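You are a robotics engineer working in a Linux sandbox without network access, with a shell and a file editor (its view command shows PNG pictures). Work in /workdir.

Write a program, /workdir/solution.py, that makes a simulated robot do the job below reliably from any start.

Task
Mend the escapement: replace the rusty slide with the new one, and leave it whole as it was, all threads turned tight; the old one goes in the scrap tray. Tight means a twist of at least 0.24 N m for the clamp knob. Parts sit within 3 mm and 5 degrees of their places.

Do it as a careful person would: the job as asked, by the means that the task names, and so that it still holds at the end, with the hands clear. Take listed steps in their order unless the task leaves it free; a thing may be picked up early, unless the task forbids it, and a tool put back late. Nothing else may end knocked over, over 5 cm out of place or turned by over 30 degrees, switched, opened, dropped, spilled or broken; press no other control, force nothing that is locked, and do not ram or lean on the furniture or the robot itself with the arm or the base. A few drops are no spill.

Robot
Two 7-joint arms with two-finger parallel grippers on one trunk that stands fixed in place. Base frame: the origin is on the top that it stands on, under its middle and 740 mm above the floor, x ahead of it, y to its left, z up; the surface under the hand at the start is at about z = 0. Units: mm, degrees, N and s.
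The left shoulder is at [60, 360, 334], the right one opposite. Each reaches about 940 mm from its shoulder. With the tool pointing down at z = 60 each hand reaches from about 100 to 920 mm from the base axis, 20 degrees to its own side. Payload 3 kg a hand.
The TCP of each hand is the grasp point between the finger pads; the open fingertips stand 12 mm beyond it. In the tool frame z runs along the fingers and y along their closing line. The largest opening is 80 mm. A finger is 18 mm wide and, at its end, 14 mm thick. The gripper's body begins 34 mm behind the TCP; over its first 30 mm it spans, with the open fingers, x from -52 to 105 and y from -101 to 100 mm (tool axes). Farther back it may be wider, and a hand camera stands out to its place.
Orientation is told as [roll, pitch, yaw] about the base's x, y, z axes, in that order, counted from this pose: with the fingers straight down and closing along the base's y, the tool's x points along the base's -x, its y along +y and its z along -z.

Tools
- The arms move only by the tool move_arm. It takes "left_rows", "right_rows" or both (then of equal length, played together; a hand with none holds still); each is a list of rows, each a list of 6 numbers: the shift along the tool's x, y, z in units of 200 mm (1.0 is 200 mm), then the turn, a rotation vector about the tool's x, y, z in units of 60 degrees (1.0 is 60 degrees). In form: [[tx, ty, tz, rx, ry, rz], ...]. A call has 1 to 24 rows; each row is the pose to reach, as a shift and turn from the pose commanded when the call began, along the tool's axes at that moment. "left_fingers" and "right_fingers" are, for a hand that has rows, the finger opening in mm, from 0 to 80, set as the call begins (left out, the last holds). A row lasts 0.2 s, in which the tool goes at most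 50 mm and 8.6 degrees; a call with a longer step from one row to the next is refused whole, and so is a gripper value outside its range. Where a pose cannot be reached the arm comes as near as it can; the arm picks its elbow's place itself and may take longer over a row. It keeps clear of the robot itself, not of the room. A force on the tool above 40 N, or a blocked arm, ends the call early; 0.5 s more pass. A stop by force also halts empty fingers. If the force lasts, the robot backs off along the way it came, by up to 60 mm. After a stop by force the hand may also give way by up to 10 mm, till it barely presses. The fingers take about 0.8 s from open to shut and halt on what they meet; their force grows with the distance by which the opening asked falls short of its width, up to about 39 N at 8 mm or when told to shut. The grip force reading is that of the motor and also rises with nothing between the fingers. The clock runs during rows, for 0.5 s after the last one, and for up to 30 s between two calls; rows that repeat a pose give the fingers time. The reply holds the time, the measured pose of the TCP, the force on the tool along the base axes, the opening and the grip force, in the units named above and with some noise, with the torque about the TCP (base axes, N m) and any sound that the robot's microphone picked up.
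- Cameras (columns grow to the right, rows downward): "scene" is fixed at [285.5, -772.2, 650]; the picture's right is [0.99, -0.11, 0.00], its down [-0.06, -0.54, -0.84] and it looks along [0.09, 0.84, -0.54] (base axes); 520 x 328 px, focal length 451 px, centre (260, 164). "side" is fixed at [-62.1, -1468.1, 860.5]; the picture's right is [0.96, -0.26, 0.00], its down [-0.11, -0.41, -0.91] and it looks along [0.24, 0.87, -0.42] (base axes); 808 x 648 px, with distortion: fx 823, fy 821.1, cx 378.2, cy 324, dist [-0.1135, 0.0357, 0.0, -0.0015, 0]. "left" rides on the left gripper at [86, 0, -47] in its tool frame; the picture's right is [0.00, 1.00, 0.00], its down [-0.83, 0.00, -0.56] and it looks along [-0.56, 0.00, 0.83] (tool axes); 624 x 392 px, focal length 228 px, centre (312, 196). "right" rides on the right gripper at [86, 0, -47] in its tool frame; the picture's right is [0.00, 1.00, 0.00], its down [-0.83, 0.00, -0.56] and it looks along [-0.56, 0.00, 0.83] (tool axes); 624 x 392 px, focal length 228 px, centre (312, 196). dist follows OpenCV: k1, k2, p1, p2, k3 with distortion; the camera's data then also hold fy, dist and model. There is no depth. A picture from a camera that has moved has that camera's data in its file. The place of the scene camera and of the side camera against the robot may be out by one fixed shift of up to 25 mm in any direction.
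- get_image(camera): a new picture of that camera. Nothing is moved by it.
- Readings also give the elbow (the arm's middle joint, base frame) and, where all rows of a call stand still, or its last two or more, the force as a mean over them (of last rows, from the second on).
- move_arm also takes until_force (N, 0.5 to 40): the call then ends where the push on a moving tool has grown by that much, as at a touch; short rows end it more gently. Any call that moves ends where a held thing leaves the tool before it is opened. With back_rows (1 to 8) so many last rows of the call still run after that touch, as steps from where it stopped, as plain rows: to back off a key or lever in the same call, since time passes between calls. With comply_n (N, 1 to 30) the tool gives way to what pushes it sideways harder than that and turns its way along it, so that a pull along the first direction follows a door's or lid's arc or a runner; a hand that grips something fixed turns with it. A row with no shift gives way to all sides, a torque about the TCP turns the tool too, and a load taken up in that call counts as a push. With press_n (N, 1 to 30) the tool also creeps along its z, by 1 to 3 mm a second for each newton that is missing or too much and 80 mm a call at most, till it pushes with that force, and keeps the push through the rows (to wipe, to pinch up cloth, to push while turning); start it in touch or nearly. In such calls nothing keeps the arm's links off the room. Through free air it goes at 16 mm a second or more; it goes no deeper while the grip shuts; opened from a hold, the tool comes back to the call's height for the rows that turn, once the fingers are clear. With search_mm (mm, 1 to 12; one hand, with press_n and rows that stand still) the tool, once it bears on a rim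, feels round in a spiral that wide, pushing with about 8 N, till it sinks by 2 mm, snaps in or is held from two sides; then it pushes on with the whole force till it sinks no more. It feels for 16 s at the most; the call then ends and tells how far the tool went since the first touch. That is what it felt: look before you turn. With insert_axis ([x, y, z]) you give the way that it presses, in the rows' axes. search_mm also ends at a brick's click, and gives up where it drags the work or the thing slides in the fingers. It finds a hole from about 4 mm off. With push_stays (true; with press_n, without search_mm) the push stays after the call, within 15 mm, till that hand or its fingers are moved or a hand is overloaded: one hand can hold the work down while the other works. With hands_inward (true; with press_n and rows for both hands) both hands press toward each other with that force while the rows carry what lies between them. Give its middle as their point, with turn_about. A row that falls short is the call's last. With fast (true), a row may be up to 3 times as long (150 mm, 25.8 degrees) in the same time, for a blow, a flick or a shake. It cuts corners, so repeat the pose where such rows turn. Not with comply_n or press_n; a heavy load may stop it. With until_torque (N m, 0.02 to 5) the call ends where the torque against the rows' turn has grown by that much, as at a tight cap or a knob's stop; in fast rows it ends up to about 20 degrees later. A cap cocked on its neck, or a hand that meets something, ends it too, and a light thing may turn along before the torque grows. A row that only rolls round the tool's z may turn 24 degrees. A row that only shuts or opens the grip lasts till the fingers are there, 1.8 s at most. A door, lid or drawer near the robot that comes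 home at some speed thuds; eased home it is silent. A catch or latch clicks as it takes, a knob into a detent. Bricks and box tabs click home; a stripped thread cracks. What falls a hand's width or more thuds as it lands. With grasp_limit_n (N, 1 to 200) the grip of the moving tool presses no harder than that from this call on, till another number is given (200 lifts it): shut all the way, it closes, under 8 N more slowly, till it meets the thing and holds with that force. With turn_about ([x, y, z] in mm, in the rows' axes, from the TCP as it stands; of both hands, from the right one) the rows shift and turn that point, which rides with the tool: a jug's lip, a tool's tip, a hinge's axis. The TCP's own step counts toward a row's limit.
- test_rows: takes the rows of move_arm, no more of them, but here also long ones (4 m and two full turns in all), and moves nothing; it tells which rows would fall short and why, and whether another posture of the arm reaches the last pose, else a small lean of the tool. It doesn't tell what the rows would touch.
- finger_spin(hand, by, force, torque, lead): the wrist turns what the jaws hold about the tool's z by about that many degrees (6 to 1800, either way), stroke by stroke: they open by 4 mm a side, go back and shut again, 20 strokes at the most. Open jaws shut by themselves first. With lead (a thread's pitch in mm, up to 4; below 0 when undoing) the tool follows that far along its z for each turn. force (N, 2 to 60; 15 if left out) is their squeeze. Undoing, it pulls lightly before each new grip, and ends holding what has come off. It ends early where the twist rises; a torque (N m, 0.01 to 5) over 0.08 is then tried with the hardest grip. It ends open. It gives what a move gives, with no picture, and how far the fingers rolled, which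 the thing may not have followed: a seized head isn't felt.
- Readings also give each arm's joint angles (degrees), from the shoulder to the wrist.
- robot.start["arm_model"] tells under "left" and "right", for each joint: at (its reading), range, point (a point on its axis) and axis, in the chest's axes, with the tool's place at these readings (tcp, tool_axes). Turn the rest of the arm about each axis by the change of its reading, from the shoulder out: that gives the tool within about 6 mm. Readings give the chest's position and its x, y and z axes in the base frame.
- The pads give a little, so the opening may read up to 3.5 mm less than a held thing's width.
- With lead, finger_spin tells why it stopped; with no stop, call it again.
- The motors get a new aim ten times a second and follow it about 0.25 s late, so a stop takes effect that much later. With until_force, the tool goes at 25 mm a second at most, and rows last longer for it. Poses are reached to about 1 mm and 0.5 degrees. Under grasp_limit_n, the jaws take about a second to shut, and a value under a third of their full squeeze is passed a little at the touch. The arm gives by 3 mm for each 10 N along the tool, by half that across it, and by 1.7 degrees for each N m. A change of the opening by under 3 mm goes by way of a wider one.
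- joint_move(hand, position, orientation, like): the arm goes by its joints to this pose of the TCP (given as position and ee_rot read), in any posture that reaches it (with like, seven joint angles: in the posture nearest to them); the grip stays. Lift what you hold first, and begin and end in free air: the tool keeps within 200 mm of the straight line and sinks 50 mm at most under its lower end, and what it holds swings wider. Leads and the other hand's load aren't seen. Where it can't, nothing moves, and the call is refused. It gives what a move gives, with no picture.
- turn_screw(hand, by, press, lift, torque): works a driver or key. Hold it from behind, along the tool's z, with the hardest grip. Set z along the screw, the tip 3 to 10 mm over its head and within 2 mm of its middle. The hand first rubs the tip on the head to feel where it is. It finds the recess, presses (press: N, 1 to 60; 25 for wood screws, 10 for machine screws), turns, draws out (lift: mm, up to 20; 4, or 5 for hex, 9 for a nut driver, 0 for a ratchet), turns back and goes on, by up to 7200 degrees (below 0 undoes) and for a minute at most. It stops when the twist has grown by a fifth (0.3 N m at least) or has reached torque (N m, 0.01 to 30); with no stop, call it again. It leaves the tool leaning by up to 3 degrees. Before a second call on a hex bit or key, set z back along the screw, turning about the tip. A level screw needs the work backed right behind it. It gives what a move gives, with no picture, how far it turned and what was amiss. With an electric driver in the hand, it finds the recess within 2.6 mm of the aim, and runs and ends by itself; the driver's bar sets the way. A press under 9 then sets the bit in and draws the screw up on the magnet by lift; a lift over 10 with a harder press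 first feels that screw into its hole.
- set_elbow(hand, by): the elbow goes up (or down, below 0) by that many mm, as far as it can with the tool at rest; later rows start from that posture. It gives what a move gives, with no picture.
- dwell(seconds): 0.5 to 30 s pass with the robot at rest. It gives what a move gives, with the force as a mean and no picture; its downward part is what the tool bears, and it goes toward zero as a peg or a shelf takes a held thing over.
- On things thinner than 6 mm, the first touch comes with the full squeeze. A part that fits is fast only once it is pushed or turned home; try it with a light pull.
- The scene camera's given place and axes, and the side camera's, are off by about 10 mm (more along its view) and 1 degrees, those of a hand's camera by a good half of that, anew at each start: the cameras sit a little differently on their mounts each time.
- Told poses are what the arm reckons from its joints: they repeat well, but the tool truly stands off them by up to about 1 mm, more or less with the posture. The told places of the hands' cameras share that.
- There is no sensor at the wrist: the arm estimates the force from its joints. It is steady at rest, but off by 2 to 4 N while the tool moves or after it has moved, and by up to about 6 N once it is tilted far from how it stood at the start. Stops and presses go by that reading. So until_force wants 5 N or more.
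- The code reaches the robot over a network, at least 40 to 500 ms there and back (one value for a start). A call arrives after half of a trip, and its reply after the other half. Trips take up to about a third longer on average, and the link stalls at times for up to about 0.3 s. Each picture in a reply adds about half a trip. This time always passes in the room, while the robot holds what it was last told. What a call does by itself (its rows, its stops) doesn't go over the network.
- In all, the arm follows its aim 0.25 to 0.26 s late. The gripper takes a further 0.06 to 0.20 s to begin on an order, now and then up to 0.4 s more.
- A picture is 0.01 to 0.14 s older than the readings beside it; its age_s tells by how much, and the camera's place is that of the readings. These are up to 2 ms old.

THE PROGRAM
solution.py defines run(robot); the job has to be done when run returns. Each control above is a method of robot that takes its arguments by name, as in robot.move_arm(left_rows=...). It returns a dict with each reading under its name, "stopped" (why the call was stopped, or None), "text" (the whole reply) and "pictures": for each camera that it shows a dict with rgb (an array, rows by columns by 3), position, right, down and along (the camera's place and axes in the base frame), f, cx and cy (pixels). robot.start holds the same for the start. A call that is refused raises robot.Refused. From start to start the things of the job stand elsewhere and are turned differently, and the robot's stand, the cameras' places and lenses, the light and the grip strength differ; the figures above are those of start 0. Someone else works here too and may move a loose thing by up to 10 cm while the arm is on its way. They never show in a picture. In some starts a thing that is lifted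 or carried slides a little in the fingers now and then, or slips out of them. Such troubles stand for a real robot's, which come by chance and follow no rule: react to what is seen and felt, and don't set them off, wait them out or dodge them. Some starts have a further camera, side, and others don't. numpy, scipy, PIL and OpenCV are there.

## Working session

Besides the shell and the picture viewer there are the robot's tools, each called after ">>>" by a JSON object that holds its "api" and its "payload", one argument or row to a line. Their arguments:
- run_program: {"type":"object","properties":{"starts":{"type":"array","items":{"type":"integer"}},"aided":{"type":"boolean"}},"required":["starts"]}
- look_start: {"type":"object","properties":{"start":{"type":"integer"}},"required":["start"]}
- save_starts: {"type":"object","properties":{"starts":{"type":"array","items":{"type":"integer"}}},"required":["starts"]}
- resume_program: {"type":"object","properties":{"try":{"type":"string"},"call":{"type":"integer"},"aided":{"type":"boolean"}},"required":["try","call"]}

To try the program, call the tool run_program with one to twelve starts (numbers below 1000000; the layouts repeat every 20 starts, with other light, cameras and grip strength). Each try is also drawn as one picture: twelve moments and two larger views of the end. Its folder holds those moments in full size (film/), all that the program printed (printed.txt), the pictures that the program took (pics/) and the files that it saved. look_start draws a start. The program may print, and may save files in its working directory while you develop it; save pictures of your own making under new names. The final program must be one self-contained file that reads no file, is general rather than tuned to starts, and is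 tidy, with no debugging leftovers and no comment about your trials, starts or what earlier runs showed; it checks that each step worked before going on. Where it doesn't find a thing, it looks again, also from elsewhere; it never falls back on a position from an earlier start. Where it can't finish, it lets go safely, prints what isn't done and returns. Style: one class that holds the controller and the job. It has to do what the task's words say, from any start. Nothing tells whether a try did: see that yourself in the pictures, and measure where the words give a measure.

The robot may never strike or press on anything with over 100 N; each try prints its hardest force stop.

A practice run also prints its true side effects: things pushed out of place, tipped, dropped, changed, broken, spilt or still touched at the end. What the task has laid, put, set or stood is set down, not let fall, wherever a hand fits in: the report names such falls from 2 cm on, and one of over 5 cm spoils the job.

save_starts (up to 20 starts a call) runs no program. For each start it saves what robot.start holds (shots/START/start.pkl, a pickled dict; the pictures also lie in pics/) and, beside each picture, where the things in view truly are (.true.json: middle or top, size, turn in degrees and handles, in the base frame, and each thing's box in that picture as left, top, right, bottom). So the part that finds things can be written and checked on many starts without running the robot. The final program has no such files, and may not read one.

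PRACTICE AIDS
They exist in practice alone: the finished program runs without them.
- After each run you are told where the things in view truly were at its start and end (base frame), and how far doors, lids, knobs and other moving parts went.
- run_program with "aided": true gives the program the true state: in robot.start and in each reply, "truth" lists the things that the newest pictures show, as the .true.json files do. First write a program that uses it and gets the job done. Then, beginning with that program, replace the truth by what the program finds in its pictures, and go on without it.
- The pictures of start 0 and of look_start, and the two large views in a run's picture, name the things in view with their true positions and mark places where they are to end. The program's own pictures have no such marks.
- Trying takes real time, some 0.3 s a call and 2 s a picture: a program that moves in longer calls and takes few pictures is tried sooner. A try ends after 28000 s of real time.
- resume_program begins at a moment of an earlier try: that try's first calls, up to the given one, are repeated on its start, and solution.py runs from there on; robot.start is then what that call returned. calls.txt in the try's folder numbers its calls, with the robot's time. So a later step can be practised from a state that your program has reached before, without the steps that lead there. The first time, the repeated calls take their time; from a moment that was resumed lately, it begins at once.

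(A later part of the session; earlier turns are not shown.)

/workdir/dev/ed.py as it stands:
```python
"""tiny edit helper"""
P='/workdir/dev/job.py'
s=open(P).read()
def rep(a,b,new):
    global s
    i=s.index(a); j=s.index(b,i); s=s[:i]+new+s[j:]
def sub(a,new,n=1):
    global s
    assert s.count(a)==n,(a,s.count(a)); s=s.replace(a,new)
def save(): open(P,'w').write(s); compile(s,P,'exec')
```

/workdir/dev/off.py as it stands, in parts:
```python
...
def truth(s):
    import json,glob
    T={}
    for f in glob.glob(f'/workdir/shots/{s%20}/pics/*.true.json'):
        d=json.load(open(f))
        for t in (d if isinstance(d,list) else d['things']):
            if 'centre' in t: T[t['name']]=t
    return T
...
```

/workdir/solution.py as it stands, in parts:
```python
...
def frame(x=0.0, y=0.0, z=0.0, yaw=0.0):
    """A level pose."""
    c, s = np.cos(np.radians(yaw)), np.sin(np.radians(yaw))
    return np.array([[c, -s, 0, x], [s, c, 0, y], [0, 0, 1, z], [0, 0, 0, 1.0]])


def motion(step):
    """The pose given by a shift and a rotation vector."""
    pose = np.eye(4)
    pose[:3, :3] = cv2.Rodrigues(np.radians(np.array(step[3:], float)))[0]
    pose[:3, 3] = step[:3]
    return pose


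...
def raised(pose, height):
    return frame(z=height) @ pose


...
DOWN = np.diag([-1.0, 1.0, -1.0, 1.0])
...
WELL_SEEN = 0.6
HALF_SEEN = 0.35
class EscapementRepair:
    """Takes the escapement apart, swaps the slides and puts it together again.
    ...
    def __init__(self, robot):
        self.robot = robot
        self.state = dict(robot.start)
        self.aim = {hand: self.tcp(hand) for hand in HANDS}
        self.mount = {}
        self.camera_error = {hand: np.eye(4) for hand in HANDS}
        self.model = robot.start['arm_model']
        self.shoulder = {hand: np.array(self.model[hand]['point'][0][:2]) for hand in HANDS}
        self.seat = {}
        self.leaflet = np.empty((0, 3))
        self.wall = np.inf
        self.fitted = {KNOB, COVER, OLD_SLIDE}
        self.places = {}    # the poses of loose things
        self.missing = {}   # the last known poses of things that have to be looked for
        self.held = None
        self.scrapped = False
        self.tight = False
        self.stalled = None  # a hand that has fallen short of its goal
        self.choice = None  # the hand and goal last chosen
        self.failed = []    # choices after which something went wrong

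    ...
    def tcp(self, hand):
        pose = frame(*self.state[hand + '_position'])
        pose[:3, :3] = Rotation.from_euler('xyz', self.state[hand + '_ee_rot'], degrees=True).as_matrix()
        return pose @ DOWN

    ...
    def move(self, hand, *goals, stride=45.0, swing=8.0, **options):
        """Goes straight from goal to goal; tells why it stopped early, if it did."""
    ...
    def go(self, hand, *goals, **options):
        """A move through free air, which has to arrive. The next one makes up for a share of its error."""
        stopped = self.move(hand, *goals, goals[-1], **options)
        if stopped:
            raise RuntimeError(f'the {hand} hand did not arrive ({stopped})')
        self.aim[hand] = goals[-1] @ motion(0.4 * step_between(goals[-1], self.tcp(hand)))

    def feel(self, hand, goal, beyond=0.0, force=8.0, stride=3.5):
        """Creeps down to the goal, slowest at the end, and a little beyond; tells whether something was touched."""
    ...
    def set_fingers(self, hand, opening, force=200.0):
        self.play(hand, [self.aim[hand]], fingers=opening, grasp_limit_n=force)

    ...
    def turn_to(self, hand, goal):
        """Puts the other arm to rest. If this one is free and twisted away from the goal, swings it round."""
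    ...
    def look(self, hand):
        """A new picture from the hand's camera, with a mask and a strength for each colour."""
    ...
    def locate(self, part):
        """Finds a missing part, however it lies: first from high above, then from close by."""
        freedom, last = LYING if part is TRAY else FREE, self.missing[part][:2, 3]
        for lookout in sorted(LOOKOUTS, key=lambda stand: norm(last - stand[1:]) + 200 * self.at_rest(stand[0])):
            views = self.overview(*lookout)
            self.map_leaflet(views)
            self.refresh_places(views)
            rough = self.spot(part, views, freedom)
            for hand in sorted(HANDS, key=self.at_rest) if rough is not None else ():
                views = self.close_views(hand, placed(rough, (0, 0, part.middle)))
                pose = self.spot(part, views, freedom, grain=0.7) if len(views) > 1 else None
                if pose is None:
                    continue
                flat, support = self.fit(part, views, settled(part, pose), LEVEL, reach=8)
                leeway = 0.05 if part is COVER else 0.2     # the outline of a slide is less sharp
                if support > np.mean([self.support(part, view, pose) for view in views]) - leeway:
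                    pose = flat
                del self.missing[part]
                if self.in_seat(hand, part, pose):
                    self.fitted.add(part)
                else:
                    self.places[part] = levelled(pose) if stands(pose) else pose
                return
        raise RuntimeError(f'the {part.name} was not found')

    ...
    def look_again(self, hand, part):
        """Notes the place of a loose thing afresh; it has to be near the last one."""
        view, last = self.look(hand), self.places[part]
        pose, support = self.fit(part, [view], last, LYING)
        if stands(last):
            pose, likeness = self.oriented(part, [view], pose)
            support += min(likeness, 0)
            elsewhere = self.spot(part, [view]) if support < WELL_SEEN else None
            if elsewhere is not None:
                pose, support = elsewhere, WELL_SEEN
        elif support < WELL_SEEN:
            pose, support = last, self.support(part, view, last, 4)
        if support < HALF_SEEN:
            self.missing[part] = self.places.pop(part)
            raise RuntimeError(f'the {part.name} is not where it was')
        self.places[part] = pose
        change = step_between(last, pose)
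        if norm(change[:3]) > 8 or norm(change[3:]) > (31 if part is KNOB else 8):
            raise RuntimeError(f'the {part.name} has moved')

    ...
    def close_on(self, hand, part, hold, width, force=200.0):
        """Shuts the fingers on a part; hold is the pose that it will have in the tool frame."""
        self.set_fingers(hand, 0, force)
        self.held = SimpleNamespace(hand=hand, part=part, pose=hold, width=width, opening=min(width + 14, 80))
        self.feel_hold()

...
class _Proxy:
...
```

```bash
cd /workdir; W=200 dev/L 055 242 294 305 t | grep -v truth | cut -c1-200; echo; W=230 dev/L 055 255 440 470; ls runs/055_start242/v1[5-9]*.pkl | tr '\n' ' '; cat dev/V.py
```

```text
 294 #144 R 0 {'hand': 'right','position': [285.65664699654377,17.728841454127235,450.0],'orientation': [0,0,59.14574451871146],'like': [59.14574451871146,0,0,120,0,70,0.0]} [286.3,17.8,450.0] [0,0.2,
 294 #145 test right every row is in reach
 294 < best_in_reach {merit=-416.07 hand=right goal=<390.5 193.2 31.0|0.0 -20.0 -19.0 v> hold=<-0.7 -0.0 2.1|-20.0 0.0 -90.0 v> width=18 opening=32.00}
 294 < choose_grip {merit=-416.07 hand=right goal=<390.5 193.2 31.0|0.0 -20.0 -19.0 v> hold=<-0.7 -0.0 2.1|-20.0 0.0 -90.0 v> width=18 opening=32.00}
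 294 > travel right <390.5 193.2 116.0|0.0 -20.0 -19.0 v> {'fingers': 32.0}
 299 #146 R 18 {f: 32.0} [390.2,194.4,116.5] [0.3,-20.1,-19.0] F [0.5,-1.4,-0.2] Tz -0.05 op 32.3 0.1 j [60,32,3,107,-33,42,106] 
 299 > look_again right clamp knob 
 299 fit clamp knob [view147] <389.2 193.7 32.7|0.0 0.0 -109.0 v> -> [<385.9 194.8 32.7|0.0 0.0 -107.7 v>,0.39] 0.2s
 304 #148 R 18 {'until_force': 10} [390.6,194,59.2] [0.3,-20.1,-19.0] F [0.5,0.4,0.3] Tz 0.05 op 32.3 0.2 j [61,39,1,105,-35,37,109] 
 304 > look_again right clamp knob 
 304 fit clamp knob [view149] <389.2 193.7 32.7|0.0 0.0 -109.0 v> -> [<381.7 195.5 32.7|0.0 0.0 -112.0 v>,0.09] 0.1s
 304 !! raised in look_again RuntimeError('the clamp knob is not where it was')
 304 > recover 

 440 #262 L 0 {'hand': 'left','position': [159.1485381086502,-68.68352824772444,450.0],'orientation': [0,0,-76.97726974261936],'like': [76.97726974261936,0,0,120,0,70,0.0]} [159.5,-68.8,450.0] [0.2,-0.2,-77.0] F [0.9,-1.6,-0.5] Tz
 440 #263 test left every row is in reach
 440 < best_in_reach {merit=35.50 hand=left goal=<181.7 -166.1 17.0|0.0 0.0 154.5 v> hold=<-0.0 0.0 -17.0|0.0 0.0 -0.0> width=24 opening=38.00}
 440 < choose_grip {merit=35.50 hand=left goal=<181.7 -166.1 17.0|0.0 0.0 154.5 v> hold=<-0.0 0.0 -17.0|0.0 0.0 -0.0> width=24 opening=38.00}
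 440 > travel left <181.7 -166.1 102.0|0.0 0.0 154.5 v> {'fingers': 38.0}
 446 #264 L 24 {f: 38.0} [180,-164.7,101.8] [0,0,154.4] F [-0.5,-2,-0.2] Tz 0.15 op 38.1 0.1 j [76,20,1,130,-1,30,-128] 
 446 #265 L 1 {f: 38.0} [180,-164.7,101.8] [0,0,154.4] F [-0.5,-1.7,0.4] Tz 0.16 op 38.1 0.0 j [76,20,1,130,-1,30,-128] 
 446 > look_again left new slide 
 451 #267 L 17 {'until_force': 10} [179.3,-162.4,44.3] [0,0,154.4] F [-1.3,-1,1.3] Tz 0.05 op 38.1 0.1 j [77,28,0,129,0,23,-128] 
 451 > look_again left new slide 
 452 #269 L 2 [178.1,-162.9,42.5] [0,0,154.4] F [-0.6,-1.1,2.3] Tz 0.1 op 38.1 0.1 j [77,29,0,129,0,23,-128] 
 455 #270 L 9 {'until_force': 10} [178.4,-163.6,16.9] [0,0,154.4] F [-1.5,-2.3,1.2] Tz 0.14 op 38.1 0.1 j [77,32,0,127,-1,20,-128] 
 456 #271 L 1 {gl: 200,f: 0.0} [178.4,-163.7,17.0] [0,-0.1,154.4] F [-1.3,-3.1,1.3] Tz 0.12 op 23.9 36.7 j [77,32,1,127,-1,20,-128] 
 456 > draw_clear 
 458 #272 L 4 {'until_force': 20} [178.3,-164.8,32.3] [-0.1,0.1,154.4] F [-0.1,-1.1,0.8] Tz 0.06 op 17.4 1.9 j [77,30,1,128,-1,22,-127] STOP r 4 (left hand): the force on the tool passed its limit at 40 N (the readings are from af
 458 !! raised in draw_clear RuntimeError('the new slide is not between the fingers')
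 458 > recover 
 458 > write_off 
 458 #273 L 1 {gl: 200,f: 38.0} [178.4,-164.8,32.2] [-0.1,0.1,154.4] F [-0.2,-1.6,1.1] Tz 0.08 op 38.1 0.0 j [76,30,1,128,-1,22,-127] 
 461 #274 L 8 [178.7,-163.9,150.0] [-0.1,0.1,154.4] F [-1.5,-1.7,-0.1] Tz -0.03 op 38.1 0.0 j [74,14,3,130,-2,36,-127] 
 461 > locate new slide 
 461 > overview left 420 -120 
 461 > travel left <420.0 -210.0 380.0|0.0 20.0 0.0 v> {'fingers': 80}
 462 #275 L 24 {f: 80.0} [180.5,-164.5,188.4] [-0.1,0.2,155.8] F [-0.4,-1.4,-1.0] Tz 0.04 op 79.7 0.0 j [74,10,4,129,-1,41,-126] 
 462 !! raised in travel RuntimeError('the left hand did not arrive (out of reach)')
 462 > recover 
 464 #276 L 8 [289.4,-70.6,187.8] [-0.1,0.1,155.8] F [-0.6,-2.1,0.2] Tz 0.15 op 79.7 0.1 j [64,3,-2,139,0,38,-142] 
 464 > swing left -61.96 
 467 #277 L 11 [289.9,-70.4,369.2] [-0.1,0.1,155.8] F [-0.7,-1.2,-0.1] Tz -0.06 op 79.7 0.0 j [67,-12,-5,126,-1,66,-141] 
runs/055_start242/v152.pkl runs/055_start242/v154.pkl runs/055_start242/v156.pkl runs/055_start242/v160.pkl runs/055_start242/v163.pkl runs/055_start242/v166.pkl runs/055_start242/v170.pkl runs/055_start242/v172.pkl runs/055_start242/v175.pkl runs/055_start242/v177.pkl runs/055_start242/v179.pkl runs/055_start242/v183.pkl runs/055_start242/v186.pkl runs/055_start242/v189.pkl runs/055_start242/v194.pkl runs/055_start242/v196.pkl runs/055_start242/v199.pkl # V.py out cols scale run_start n... : montage of logged views
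import sys,pickle,cv2,numpy as np
cols,sc=int(sys.argv[1]),float(sys.argv[2]); ims=[]
for a in sys.argv[3:]:
    if '_' in a: d=a; continue
    im=cv2.imdecode(pickle.load(open(f'/workdir/runs/{d}/v{int(a):03d}.pkl','rb'))['png'],1)
    im=cv2.resize(im,None,fx=sc,fy=sc,interpolation=cv2.INTER_CUBIC); cv2.putText(im,d+' '+a,(3,14),0,.5,(0,255,255),1); ims.append(im)
while len(ims)%cols: ims.append(ims[0]*0)
cv2.imwrite('/workdir/v/a.png',np.vstack([np.hstack(ims[i:i+cols]) for i in range(0,len(ims),cols)]))
```

```bash
cd /workdir; python3 dev/V.py 2 1.3 055_start242 147 149 170 172 055_start255 187 268
```

```text
Traceback (most recent call last):
  File "/workdir/dev/V.py", line 6, in <module>
    im=cv2.imdecode(pickle.load(open(f'/workdir/runs/{d}/v{int(a):03d}.pkl','rb'))['png'],1)
                                ~~~~^^^^^^^^^^^^^^^^^^^^^^^^^^^^^^^^^^^^^^^^^^^^^
FileNotFoundError: [Errno 2] No such file or directory: '/workdir/runs/055_start255/v187.pkl'
```

View /workdir/v/a.png

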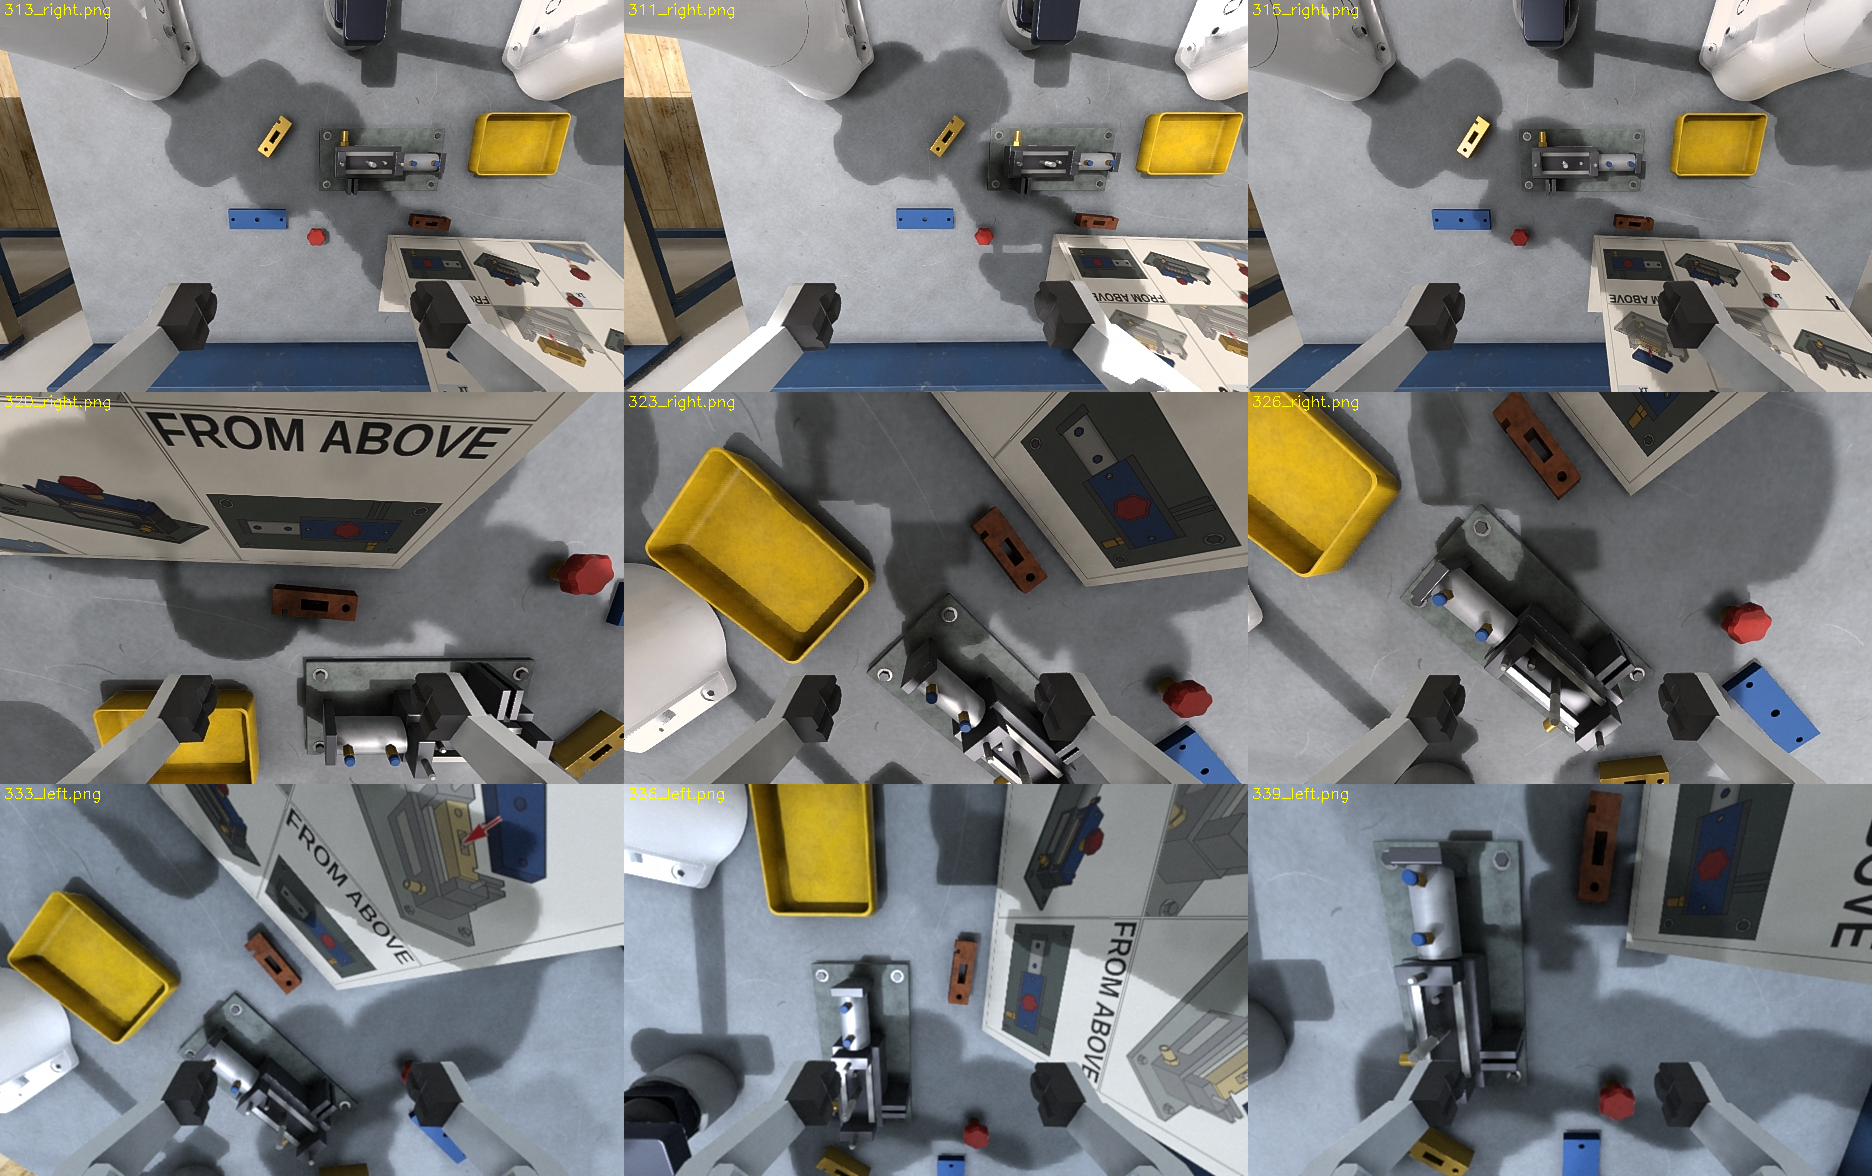

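```bash
cd /workdir; ls runs/055_start255/v18*.pkl | tr '\n' ' '; W=200 dev/L 055 255 300 315 t | grep -v truth| cut -c1-200;  python3 dev/V.py 2 1.2 055_start242 147 149 170 172 055_start255 $(ls runs/055_start255/v18[3-6].pkl | head -1 | sed 's/.*v//; s/.pkl//') 268
```

```text
runs/055_start255/v185.pkl runs/055_start255/v189.pkl  300 #179 R 9 {'until_force': 10} [494.6,-72.6,18.3] [0.1,-20.1,16.5] F [-0.6,0,0.2] Tz 0.25 op 80.0 0.0 j [46,34,-3,137,38,-12,-11] 
 302 #180 R 1 {gl: 200,f: 0.0} [494.7,-72.7,18.4] [0.2,-20.1,16.4] F [-0.6,-3,0.7] Tz 0.23 op 76.0 35.8 j [46,34,-3,137,38,-12,-11] 
 302 > draw_clear 
 304 #181 R 7 {'until_force': 20} [494.3,-72.6,53.8] [0.2,-20.1,16.4] F [1.6,-0.1,-3.0] Tz 0.03 op 76.0 35.8 j [53,28,-11,140,39,-7,-11] 
 304 > carry_over 
 304 > best_in_reach 
 304 #182 test right every row is in reach
 304 < best_in_reach {merit=7.78 hand=right goal=<258.2 209.5 22.6|0.0 -20.0 0.1 v>}
 304 > travel right <258.2 209.5 67.6|0.0 -20.0 0.1 v> 
 310 #183 R 24 [258.5,210,67.3] [0,-20.1,0.4] F [0.1,-1.1,-1.9] Tz 0.26 op 76.0 36.2 j [121,46,-46,118,25,27,63] 
 311 #184 R 1 [258.7,209.8,67.4] [0,-20.1,0.4] F [-0.8,-1.3,-1.7] Tz 0.32 op 76.0 35.7 j [121,46,-46,118,25,27,63] 
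 311 < carry_over <260.6 209.5 4.0|0.0 0.0 0.1>
 311 > look_again right scrap tray 
 311 fit scrap tray [view185] <260.6 209.5 0.0|0.0 0.0 90.1> -> [<260.9 208.8 0.0|0.0 0.0 89.5>,0.33] 0.0s
 311 > spot scrap tray [view185] 
 311 fit scrap tray [view185] <287.9 208.7 0.0|0.0 0.0 90.0> -> [<260.4 208.9 0.0|0.0 0.0 89.9>,0.36] 0.0s
 311 !! raised in look_again RuntimeError('the scrap tray is not where it was')
 311 > recover 
 311 > draw_clear 
 313 #186 R 3 {'until_force': 20} [258.3,209.8,82.5] [0,-20.1,0.0] F [0.1,-0.2,-1.9] Tz -0.05 op 76.0 35.9 j [122,44,-47,118,24,28,64] 
 313 > set_aside 
 313 > carry_over 194 
 313 > best_in_reach 194 
 313 #187 test right every row is in reach
 313 < best_in_reach {merit=-388.77 hand=right goal=<420.0 57.6 18.6|0.0 -20.0 90.1 v>}
 313 > travel right <420.0 57.6 63.6|0.0 -20.0 90.1 v> 
```

View /workdir/v/a.png

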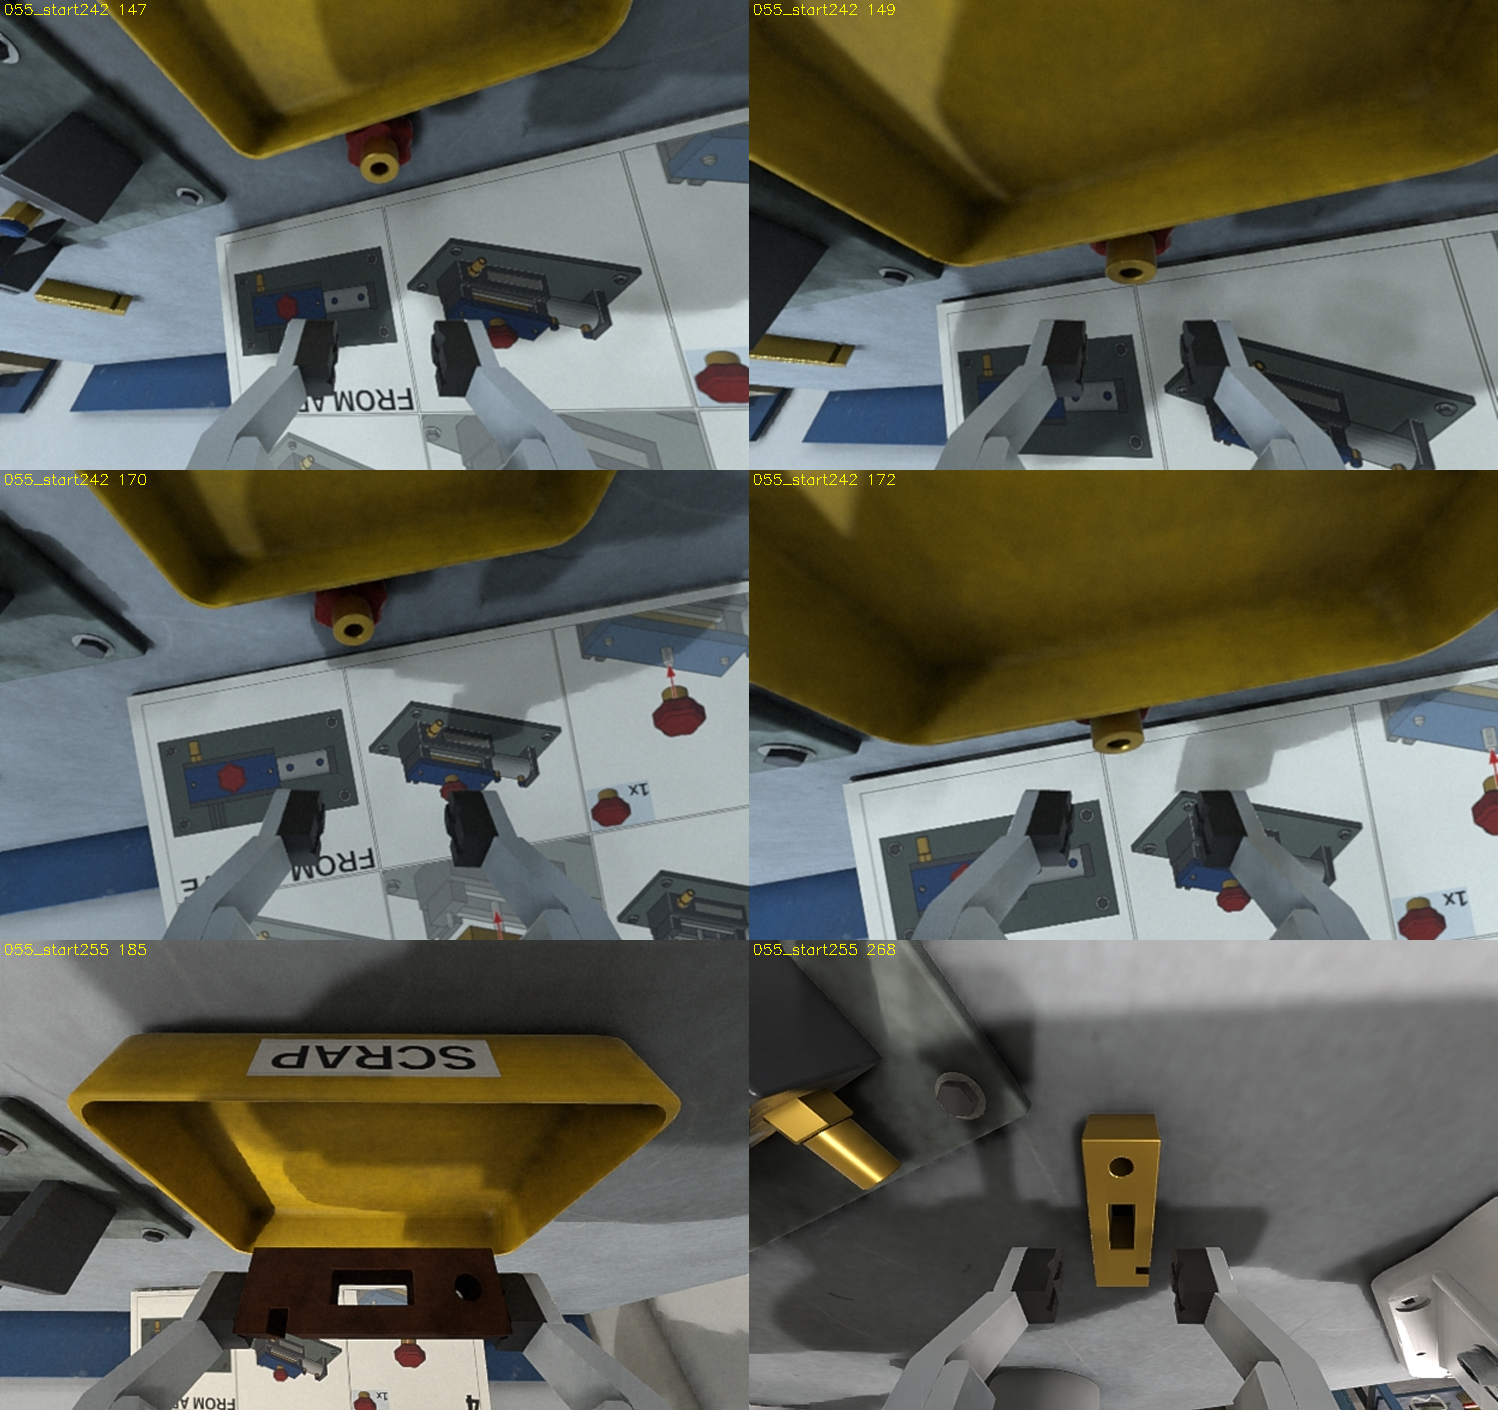

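```bash
cd /workdir/dev; python3 - <<'E'
from ed import *
sub("""        self.held = None
        self.scrapped = False
""","""        self.just_found = None
        self.held = None
        self.scrapped = False
""")
sub("""                del self.missing[part]
                if self.in_seat""","""                del self.missing[part]
                self.just_found = part
                if self.in_seat""")
sub('''        """Notes the place of a loose thing afresh; it has to be near the last one."""''',
    '''        """Notes the place of a loose thing afresh. It has to be near the last one, and in view unless just found."""''')
sub("""        if support < HALF_SEEN:
            self.missing[part] = self.places.pop(part)
""","""        if support < WELL_SEEN and part is self.just_found:
            return
        if support < HALF_SEEN:
            self.missing[part] = self.places.pop(part)
""")
sub("""        self.set_fingers(hand, 0, force)
        self.held = Simple""","""        self.set_fingers(hand, 0, force)
        self.just_found = None
        self.held = Simple""")
save()
E
cat > dragx.py <<'E'

def run(robot):
    px = _Proxy(robot); J = px.J = EscapementRepair(px); hand = 'right'; rng = np.random.default_rng(1)
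    def where():
        J.look(hand); t = px.truth['new slide']; return frame(*t['centre'][:2], 0, t['yaw']), t
    t = [x for x in robot.start['truth'] if x['name'] == 'new slide'][0]; P = frame(*t['centre'][:2], 0, t['yaw']); home = np.array([480., -230.])
    J.turn_to(hand, P); J.go(hand, frame(*P[:2, 3], 140) @ DOWN, fingers=0)
    res = {}
    for i in range(32):
        mode = ['deep2', 'deep1', 'press3', 'press6'][i % 4]
        P, t = where(); d = home + rng.normal(0, 25, 2) - P[:2, 3]; d *= 50 / norm(d); lean = 12 * ((i // 4) % 2)
        goal = frame(*P[:2, 3], 20, rng.uniform(-30, 30)) @ DOWN @ motion([0, 0, 0, 0, lean, 0]) @ frame(lean / 6, 0, -12)
        J.go(hand, raised(goal, 25)); J.feel(hand, goal, beyond=6, force=6); z = J.tcp(hand)[2, 3]
        if mode.startswith('deep'):
            start = raised(J.aim[hand], -int(mode[-1])); st = J.move(hand, start, frame(*d) @ start, stride=5.0, until_force=20)
        else:
            start = J.aim[hand]; st = J.move(hand, start, start, frame(*d) @ start, stride=5.0, press_n=int(mode[-1])); J.aim[hand] = J.tcp(hand)
        F = J.state[hand + '_force']
        J.go(hand, raised(J.aim[hand], 90)); Q, t2 = where()
        res.setdefault(mode, []).append('%d%s/%.0f' % ((Q - P)[:2, 3] @ d / 50, '!' if st and 'limit' in st else '?' if st else '', F[2]))
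    for k, v in res.items(): print(k, *v)
E
./mk; cat dragx.py >> ../solution.py
```

```text
(no output)
```

>>> {"api": "run_program", "payload": {
  "starts": [2,8,11,22],
  "aided": true
}}

```text
start 2: the program ran to its end; ended at 264 s after 195 calls; force stops 13, the hardest at 40 N; side effects: none; picture: runs/056_start2/film.png
truly, at the start (base frame, mm): new slide middle [475.0, -187.0, 10.0], turned 31.0 degrees; cover plate middle [340.0, -70.0, 68.0], turned -90.0 degrees; clamp knob middle [340.0, -70.0, 87.0], turned -90.0 degrees; scrap tray top [310.0, 210.0, 4.0], turned -90.0 degrees; leaflet middle [528.0, 249.0, 133.0], turned -90.0 degrees; scrap tray middle [310.0, 210.0, 15.0], turned -90.0 degrees
truly, at the end (base frame, mm): new slide middle [463.0, -226.0, 10.0], turned 14.0 degrees; cover plate middle [340.0, -70.0, 68.0], turned -90.0 degrees; clamp knob middle [340.0, -70.0, 87.0], turned -90.0 degrees; scrap tray top [310.0, 210.0, 4.0], turned -90.0 degrees; leaflet middle [528.0, 249.0, 133.0], turned -90.0 degrees
deep2 11!/2 16/6 48/4 37/5 21!/2 35/6 49/6 10!/-0
deep1 46/3 20/5 41/4 32/5 3!/2 32/4 0!/2 1!/1
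press3 35/4 5/4 38/4 3/2 29/2 11!/1 47/3 1!/-2
press6 15!/1 48/8 21!/1 49/5 2!/1 34/3 8!/0 14!/2

start 8: the program ran to its end; ended at 245 s after 195 calls; force stops 22, the hardest at 40 N; side effects: none; picture: runs/056_start8/film.png
truly, at the start (base frame, mm): new slide middle [433.0, -275.0, 10.0], turned 39.0 degrees; cover plate middle [340.0, -120.0, 68.0], turned -90.0 degrees; clamp knob middle [340.0, -120.0, 87.0], turned -90.0 degrees; scrap tray top [310.0, 160.0, 4.0], turned -90.0 degrees; leaflet middle [591.0, 163.0, 133.0], turned -94.0 degrees; scrap tray middle [310.0, 160.0, 15.0], turned -90.0 degrees
truly, at the end (base frame, mm): new slide middle [471.0, -257.0, 10.0], turned 32.0 degrees; cover plate middle [340.0, -120.0, 68.0], turned -90.0 degrees; clamp knob middle [340.0, -120.0, 87.0], turned -90.0 degrees; scrap tray top [310.0, 160.0, 4.0], turned -90.0 degrees; leaflet middle [591.0, 163.0, 133.0], turned -94.0 degrees
deep2 4!/1 2!/0 48/7 1!/1 5!/1 42/5 0!/1 42/7
deep1 3!/1 2!/-0 6!/1 0!/-1 6!/-1 9/2 9!/0 36/4
press3 8!/-1 2!/2 10!/1 22/4 2!/1 25!/1 4!/2 22/4
press6 6!/3 48/8 2!/2 1!/2 1!/-1 39/4 8!/-0 48/6

start 11: the program ran to its end; ended at 256 s after 195 calls; force stops 16, the hardest at 40 N; side effects: none; picture: runs/056_start11/film.png
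truly, at the start (base frame, mm): new slide middle [477.0, -128.0, 10.0], turned 116.0 degrees; cover plate middle [340.0, -120.0, 68.0], turned -90.0 degrees; clamp knob middle [340.0, -120.0, 87.0], turned -90.0 degrees; scrap tray top [310.0, 160.0, 4.0], turned -90.0 degrees; leaflet middle [597.0, 230.0, 133.0], turned -80.0 degrees; scrap tray middle [310.0, 160.0, 15.0], turned -90.0 degrees
truly, at the end (base frame, mm): new slide middle [485.0, -247.0, 10.0], turned 131.0 degrees; cover plate middle [340.0, -120.0, 68.0], turned -90.0 degrees; clamp knob middle [340.0, -120.0, 87.0], turned -90.0 degrees; leaflet middle [597.0, 230.0, 133.0], turned -80.0 degrees
deep2 26!/-0 45/2 40/5 12!/-1 40/5 43/6 15!/-1 38/4
deep1 48/-0 4!/1 1!/-1 9/-3 1!/0 29/3 6!/-0 1!/1
press3 32!/0 37/3 2!/-1 21/-2 20/1 23/-0 36/3 3!/1
press6 1!/-2 40/8 0!/-2 42/8 0!/-1 17!/-0 0!/1 49/7

start 22: the program ran to its end; ended at 270 s after 195 calls; force stops 14, the hardest at 40 N; side effects: none; picture: runs/056_start22/film.png
truly, at the start (base frame, mm): new slide middle [475.0, -187.0, 10.0], turned 31.0 degrees; cover plate middle [340.0, -70.0, 68.0], turned -90.0 degrees; clamp knob middle [340.0, -70.0, 87.0], turned -90.0 degrees; scrap tray top [310.0, 210.0, 4.0], turned -90.0 degrees; leaflet middle [528.0, 249.0, 133.0], turned -90.0 degrees; scrap tray middle [310.0, 210.0, 15.0], turned -90.0 degrees
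truly, at the end (base frame, mm): new slide middle [480.0, -244.0, 10.0], turned 27.0 degrees; cover plate middle [340.0, -70.0, 68.0], turned -90.0 degrees; clamp knob middle [340.0, -70.0, 87.0], turned -90.0 degrees; scrap tray top [310.0, 210.0, 4.0], turned -90.0 degrees; leaflet middle [528.0, 249.0, 133.0], turned -90.0 degrees
deep2 25!/0 49/5 44/7 37/6 48/4 5?/4 1!/-1 43/4
deep1 20/4 20/5 39/3 24/5 2!/0 28/4 28?/2 2!/-1
press3 16/4 2!/1 1!/0 12/-1 3!/-0 7!/0 23/-1 21!/1
press6 0!/1 47/7 37!/-1 34!/2 24!/-2 26/3 7!/1 49/7
```

```bash
cd /workdir/dev; python3 - <<'E'
s=open('dragx.py').read()
s=s.replace("for i in range(32):","for i in range(48):")
s=s.replace("mode = ['deep2', 'deep1', 'press3', 'press6'][i % 4]","mode = [(12, 0, 5), (25, 0, 5), (12, 8, 5), (0, 8, 5), (12, 0, 2), (12, 0, 14)][i % 6]; lean, roll, stride = mode")
s=s.replace("; lean = 12 * ((i // 4) % 2)","")
s=s.replace("@ motion([0, 0, 0, 0, lean, 0]) @ frame(lean / 6, 0, -12)","@ motion([0, 0, 0, roll, 0, 0]) @ motion([0, 0, 0, 0, lean, 0]) @ frame(lean / 6, 0, -12)")
i=s.index("        if mode.startswith"); j=s.index("        F = ")
s=s[:i]+"        start = raised(J.aim[hand], -2); st = J.move(hand, start, frame(*d) @ start, stride=stride, **({'until_force': 20} if stride < 6 else {}))\n"+s[j:]
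open('dragx.py','w').write(s)
E
./mk; cat dragx.py >> ../solution.py
```

```text
(no output)
```

>>> {"api": "run_program", "payload": {
  "starts": [2,8,11,22],
  "aided": true
}}

```text
start 2: the program ran to its end; ended at 428 s after 299 calls; force stops 4, the hardest at 40 N; side effects: none; picture: runs/057_start2/film.png
truly, at the start (base frame, mm): new slide middle [475.0, -187.0, 10.0], turned 31.0 degrees; cover plate middle [340.0, -70.0, 68.0], turned -90.0 degrees; clamp knob middle [340.0, -70.0, 87.0], turned -90.0 degrees; scrap tray top [310.0, 210.0, 4.0], turned -90.0 degrees; leaflet middle [528.0, 249.0, 133.0], turned -90.0 degrees; scrap tray middle [310.0, 210.0, 15.0], turned -90.0 degrees
truly, at the end (base frame, mm): new slide middle [452.0, -168.0, 10.0], turned 18.0 degrees; cover plate middle [340.0, -70.0, 68.0], turned -90.0 degrees; clamp knob middle [340.0, -70.0, 87.0], turned -90.0 degrees; scrap tray top [310.0, 210.0, 4.0], turned -90.0 degrees; leaflet middle [528.0, 249.0, 133.0], turned -90.0 degrees; scrap tray middle [310.0, 210.0, 15.0], turned -90.0 degrees
(12, 0, 5) 34/-1 47/5 1!/0 47/5 29!/1 46/7 41/5 31/6
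(25, 0, 5) 46/7 48/6 35/10 8?/3 46/5 32/7 49/7 22/8
(12, 8, 5) 44/6 48/7 47/6 49/6 47/5 48/6 49/6 48/9
(0, 8, 5) 44/6 49/6 48/7 49/6 47/9 49/6 48/4 49/5
(12, 0, 2) 47/5 47/7 49/6 47/6 49/6 49/6 47/6 42/6
(12, 0, 14) 2!/-0 49/6 49/5 49/4 49/6 44/6 8!/3 45/6

start 8: the program ran to its end; ended at 415 s after 298 calls; force stops 4, the hardest at 40 N; side effects: none; picture: runs/057_start8/film.png
truly, at the start (base frame, mm): new slide middle [433.0, -275.0, 10.0], turned 39.0 degrees; cover plate middle [340.0, -120.0, 68.0], turned -90.0 degrees; clamp knob middle [340.0, -120.0, 87.0], turned -90.0 degrees; scrap tray top [310.0, 160.0, 4.0], turned -90.0 degrees; leaflet middle [591.0, 163.0, 133.0], turned -94.0 degrees; scrap tray middle [310.0, 160.0, 15.0], turned -90.0 degrees
truly, at the end (base frame, mm): new slide middle [449.0, -164.0, 10.0], turned 24.0 degrees; cover plate middle [340.0, -120.0, 68.0], turned -90.0 degrees; clamp knob middle [340.0, -120.0, 87.0], turned -90.0 degrees; scrap tray top [310.0, 160.0, 4.0], turned -90.0 degrees; leaflet middle [591.0, 163.0, 133.0], turned -94.0 degrees; scrap tray middle [310.0, 160.0, 15.0], turned -90.0 degrees
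(12, 0, 5) 45/6 48/4 2!/4 48/6 28!/0 44/6 45/6 48/4
(25, 0, 5) 44/6 37/7 24?/5 49/6 46/7 47/6 48/5 7?/4
(12, 8, 5) 44/6 47/7 48/4 48/3 47/3 49/7 50/5 47/7
(0, 8, 5) 42?/3 47/7 46/7 49/6 49/6 49/6 49/5 50/6
(12, 0, 2) 47/6 49/6 47/7 42/7 49/4 21!/2 48/7 47/5
(12, 0, 14) 48/7 49/5 35/7 49/4 39/7 0!/1 18/8 45/6

start 11: the program ran to its end; ended at 409 s after 297 calls; force stops 7, the hardest at 40 N; side effects: none; picture: runs/057_start11/film.png
truly, at the start (base frame, mm): new slide middle [477.0, -128.0, 10.0], turned 116.0 degrees; cover plate middle [340.0, -120.0, 68.0], turned -90.0 degrees; clamp knob middle [340.0, -120.0, 87.0], turned -90.0 degrees; scrap tray top [310.0, 160.0, 4.0], turned -90.0 degrees; leaflet middle [597.0, 230.0, 133.0], turned -80.0 degrees; scrap tray middle [310.0, 160.0, 15.0], turned -90.0 degrees
truly, at the end (base frame, mm): new slide middle [449.0, -177.0, 10.0], turned 149.0 degrees; cover plate middle [340.0, -120.0, 68.0], turned -90.0 degrees; clamp knob middle [340.0, -120.0, 87.0], turned -90.0 degrees; scrap tray middle [310.0, 160.0, 15.0], turned -90.0 degrees; leaflet middle [597.0, 230.0, 133.0], turned -80.0 degrees
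(12, 0, 5) 22/-1 46/3 49/4 48/4 0!/-1 32!/-2 40/4 48/5
(25, 0, 5) 44/5 49/4 44/6 26/2 39/8 46/5 46/3 35/8
(12, 8, 5) 49/4 50/6 46/4 47/4 49/3 48/4 48/4 48/4
(0, 8, 5) 47/3 46/6 50/4 50/4 49/6 12!/2 49/3 49/6
(12, 0, 2) 45/6 37/6 2!/0 48/6 46/2 29!/-2 40/6 49/3
(12, 0, 14) 46/5 1!/-2 49/4 39/2 0!/1 49/5 44/1 27/4

start 22: the program ran to its end; ended at 426 s after 299 calls; force stops 5, the hardest at 40 N; side effects: none; picture: runs/057_start22/film.png
truly, at the start (base frame, mm): new slide middle [475.0, -187.0, 10.0], turned 31.0 degrees; cover plate middle [340.0, -70.0, 68.0], turned -90.0 degrees; clamp knob middle [340.0, -70.0, 87.0], turned -90.0 degrees; scrap tray top [310.0, 210.0, 4.0], turned -90.0 degrees; leaflet middle [528.0, 249.0, 133.0], turned -90.0 degrees; scrap tray middle [310.0, 210.0, 15.0], turned -90.0 degrees
truly, at the end (base frame, mm): new slide middle [449.0, -167.0, 10.0], turned 16.0 degrees; cover plate middle [340.0, -70.0, 68.0], turned -90.0 degrees; clamp knob middle [340.0, -70.0, 87.0], turned -90.0 degrees; scrap tray top [310.0, 210.0, 4.0], turned -90.0 degrees; leaflet middle [528.0, 249.0, 133.0], turned -90.0 degrees; scrap tray middle [310.0, 210.0, 15.0], turned -90.0 degrees
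(12, 0, 5) 39/8 48/7 8!/2 48/4 15!/0 1!/0 43/6 30/5
(25, 0, 5) 46/6 49/9 48/8 35/9 10?/5 48/6 47/6 48/6
(12, 8, 5) 34?/6 49/6 48/4 47/6 48/4 48/5 50/6 46/7
(0, 8, 5) 42/6 47/8 48/8 49/4 48/7 50/4 49/5 48/4
(12, 0, 2) 45/6 45/6 48/6 50/6 34/8 48/5 48/6 49/3
(12, 0, 14) 1!/6 49/4 49/6 47/3 49/6 48/5 0!/0 46/6
```

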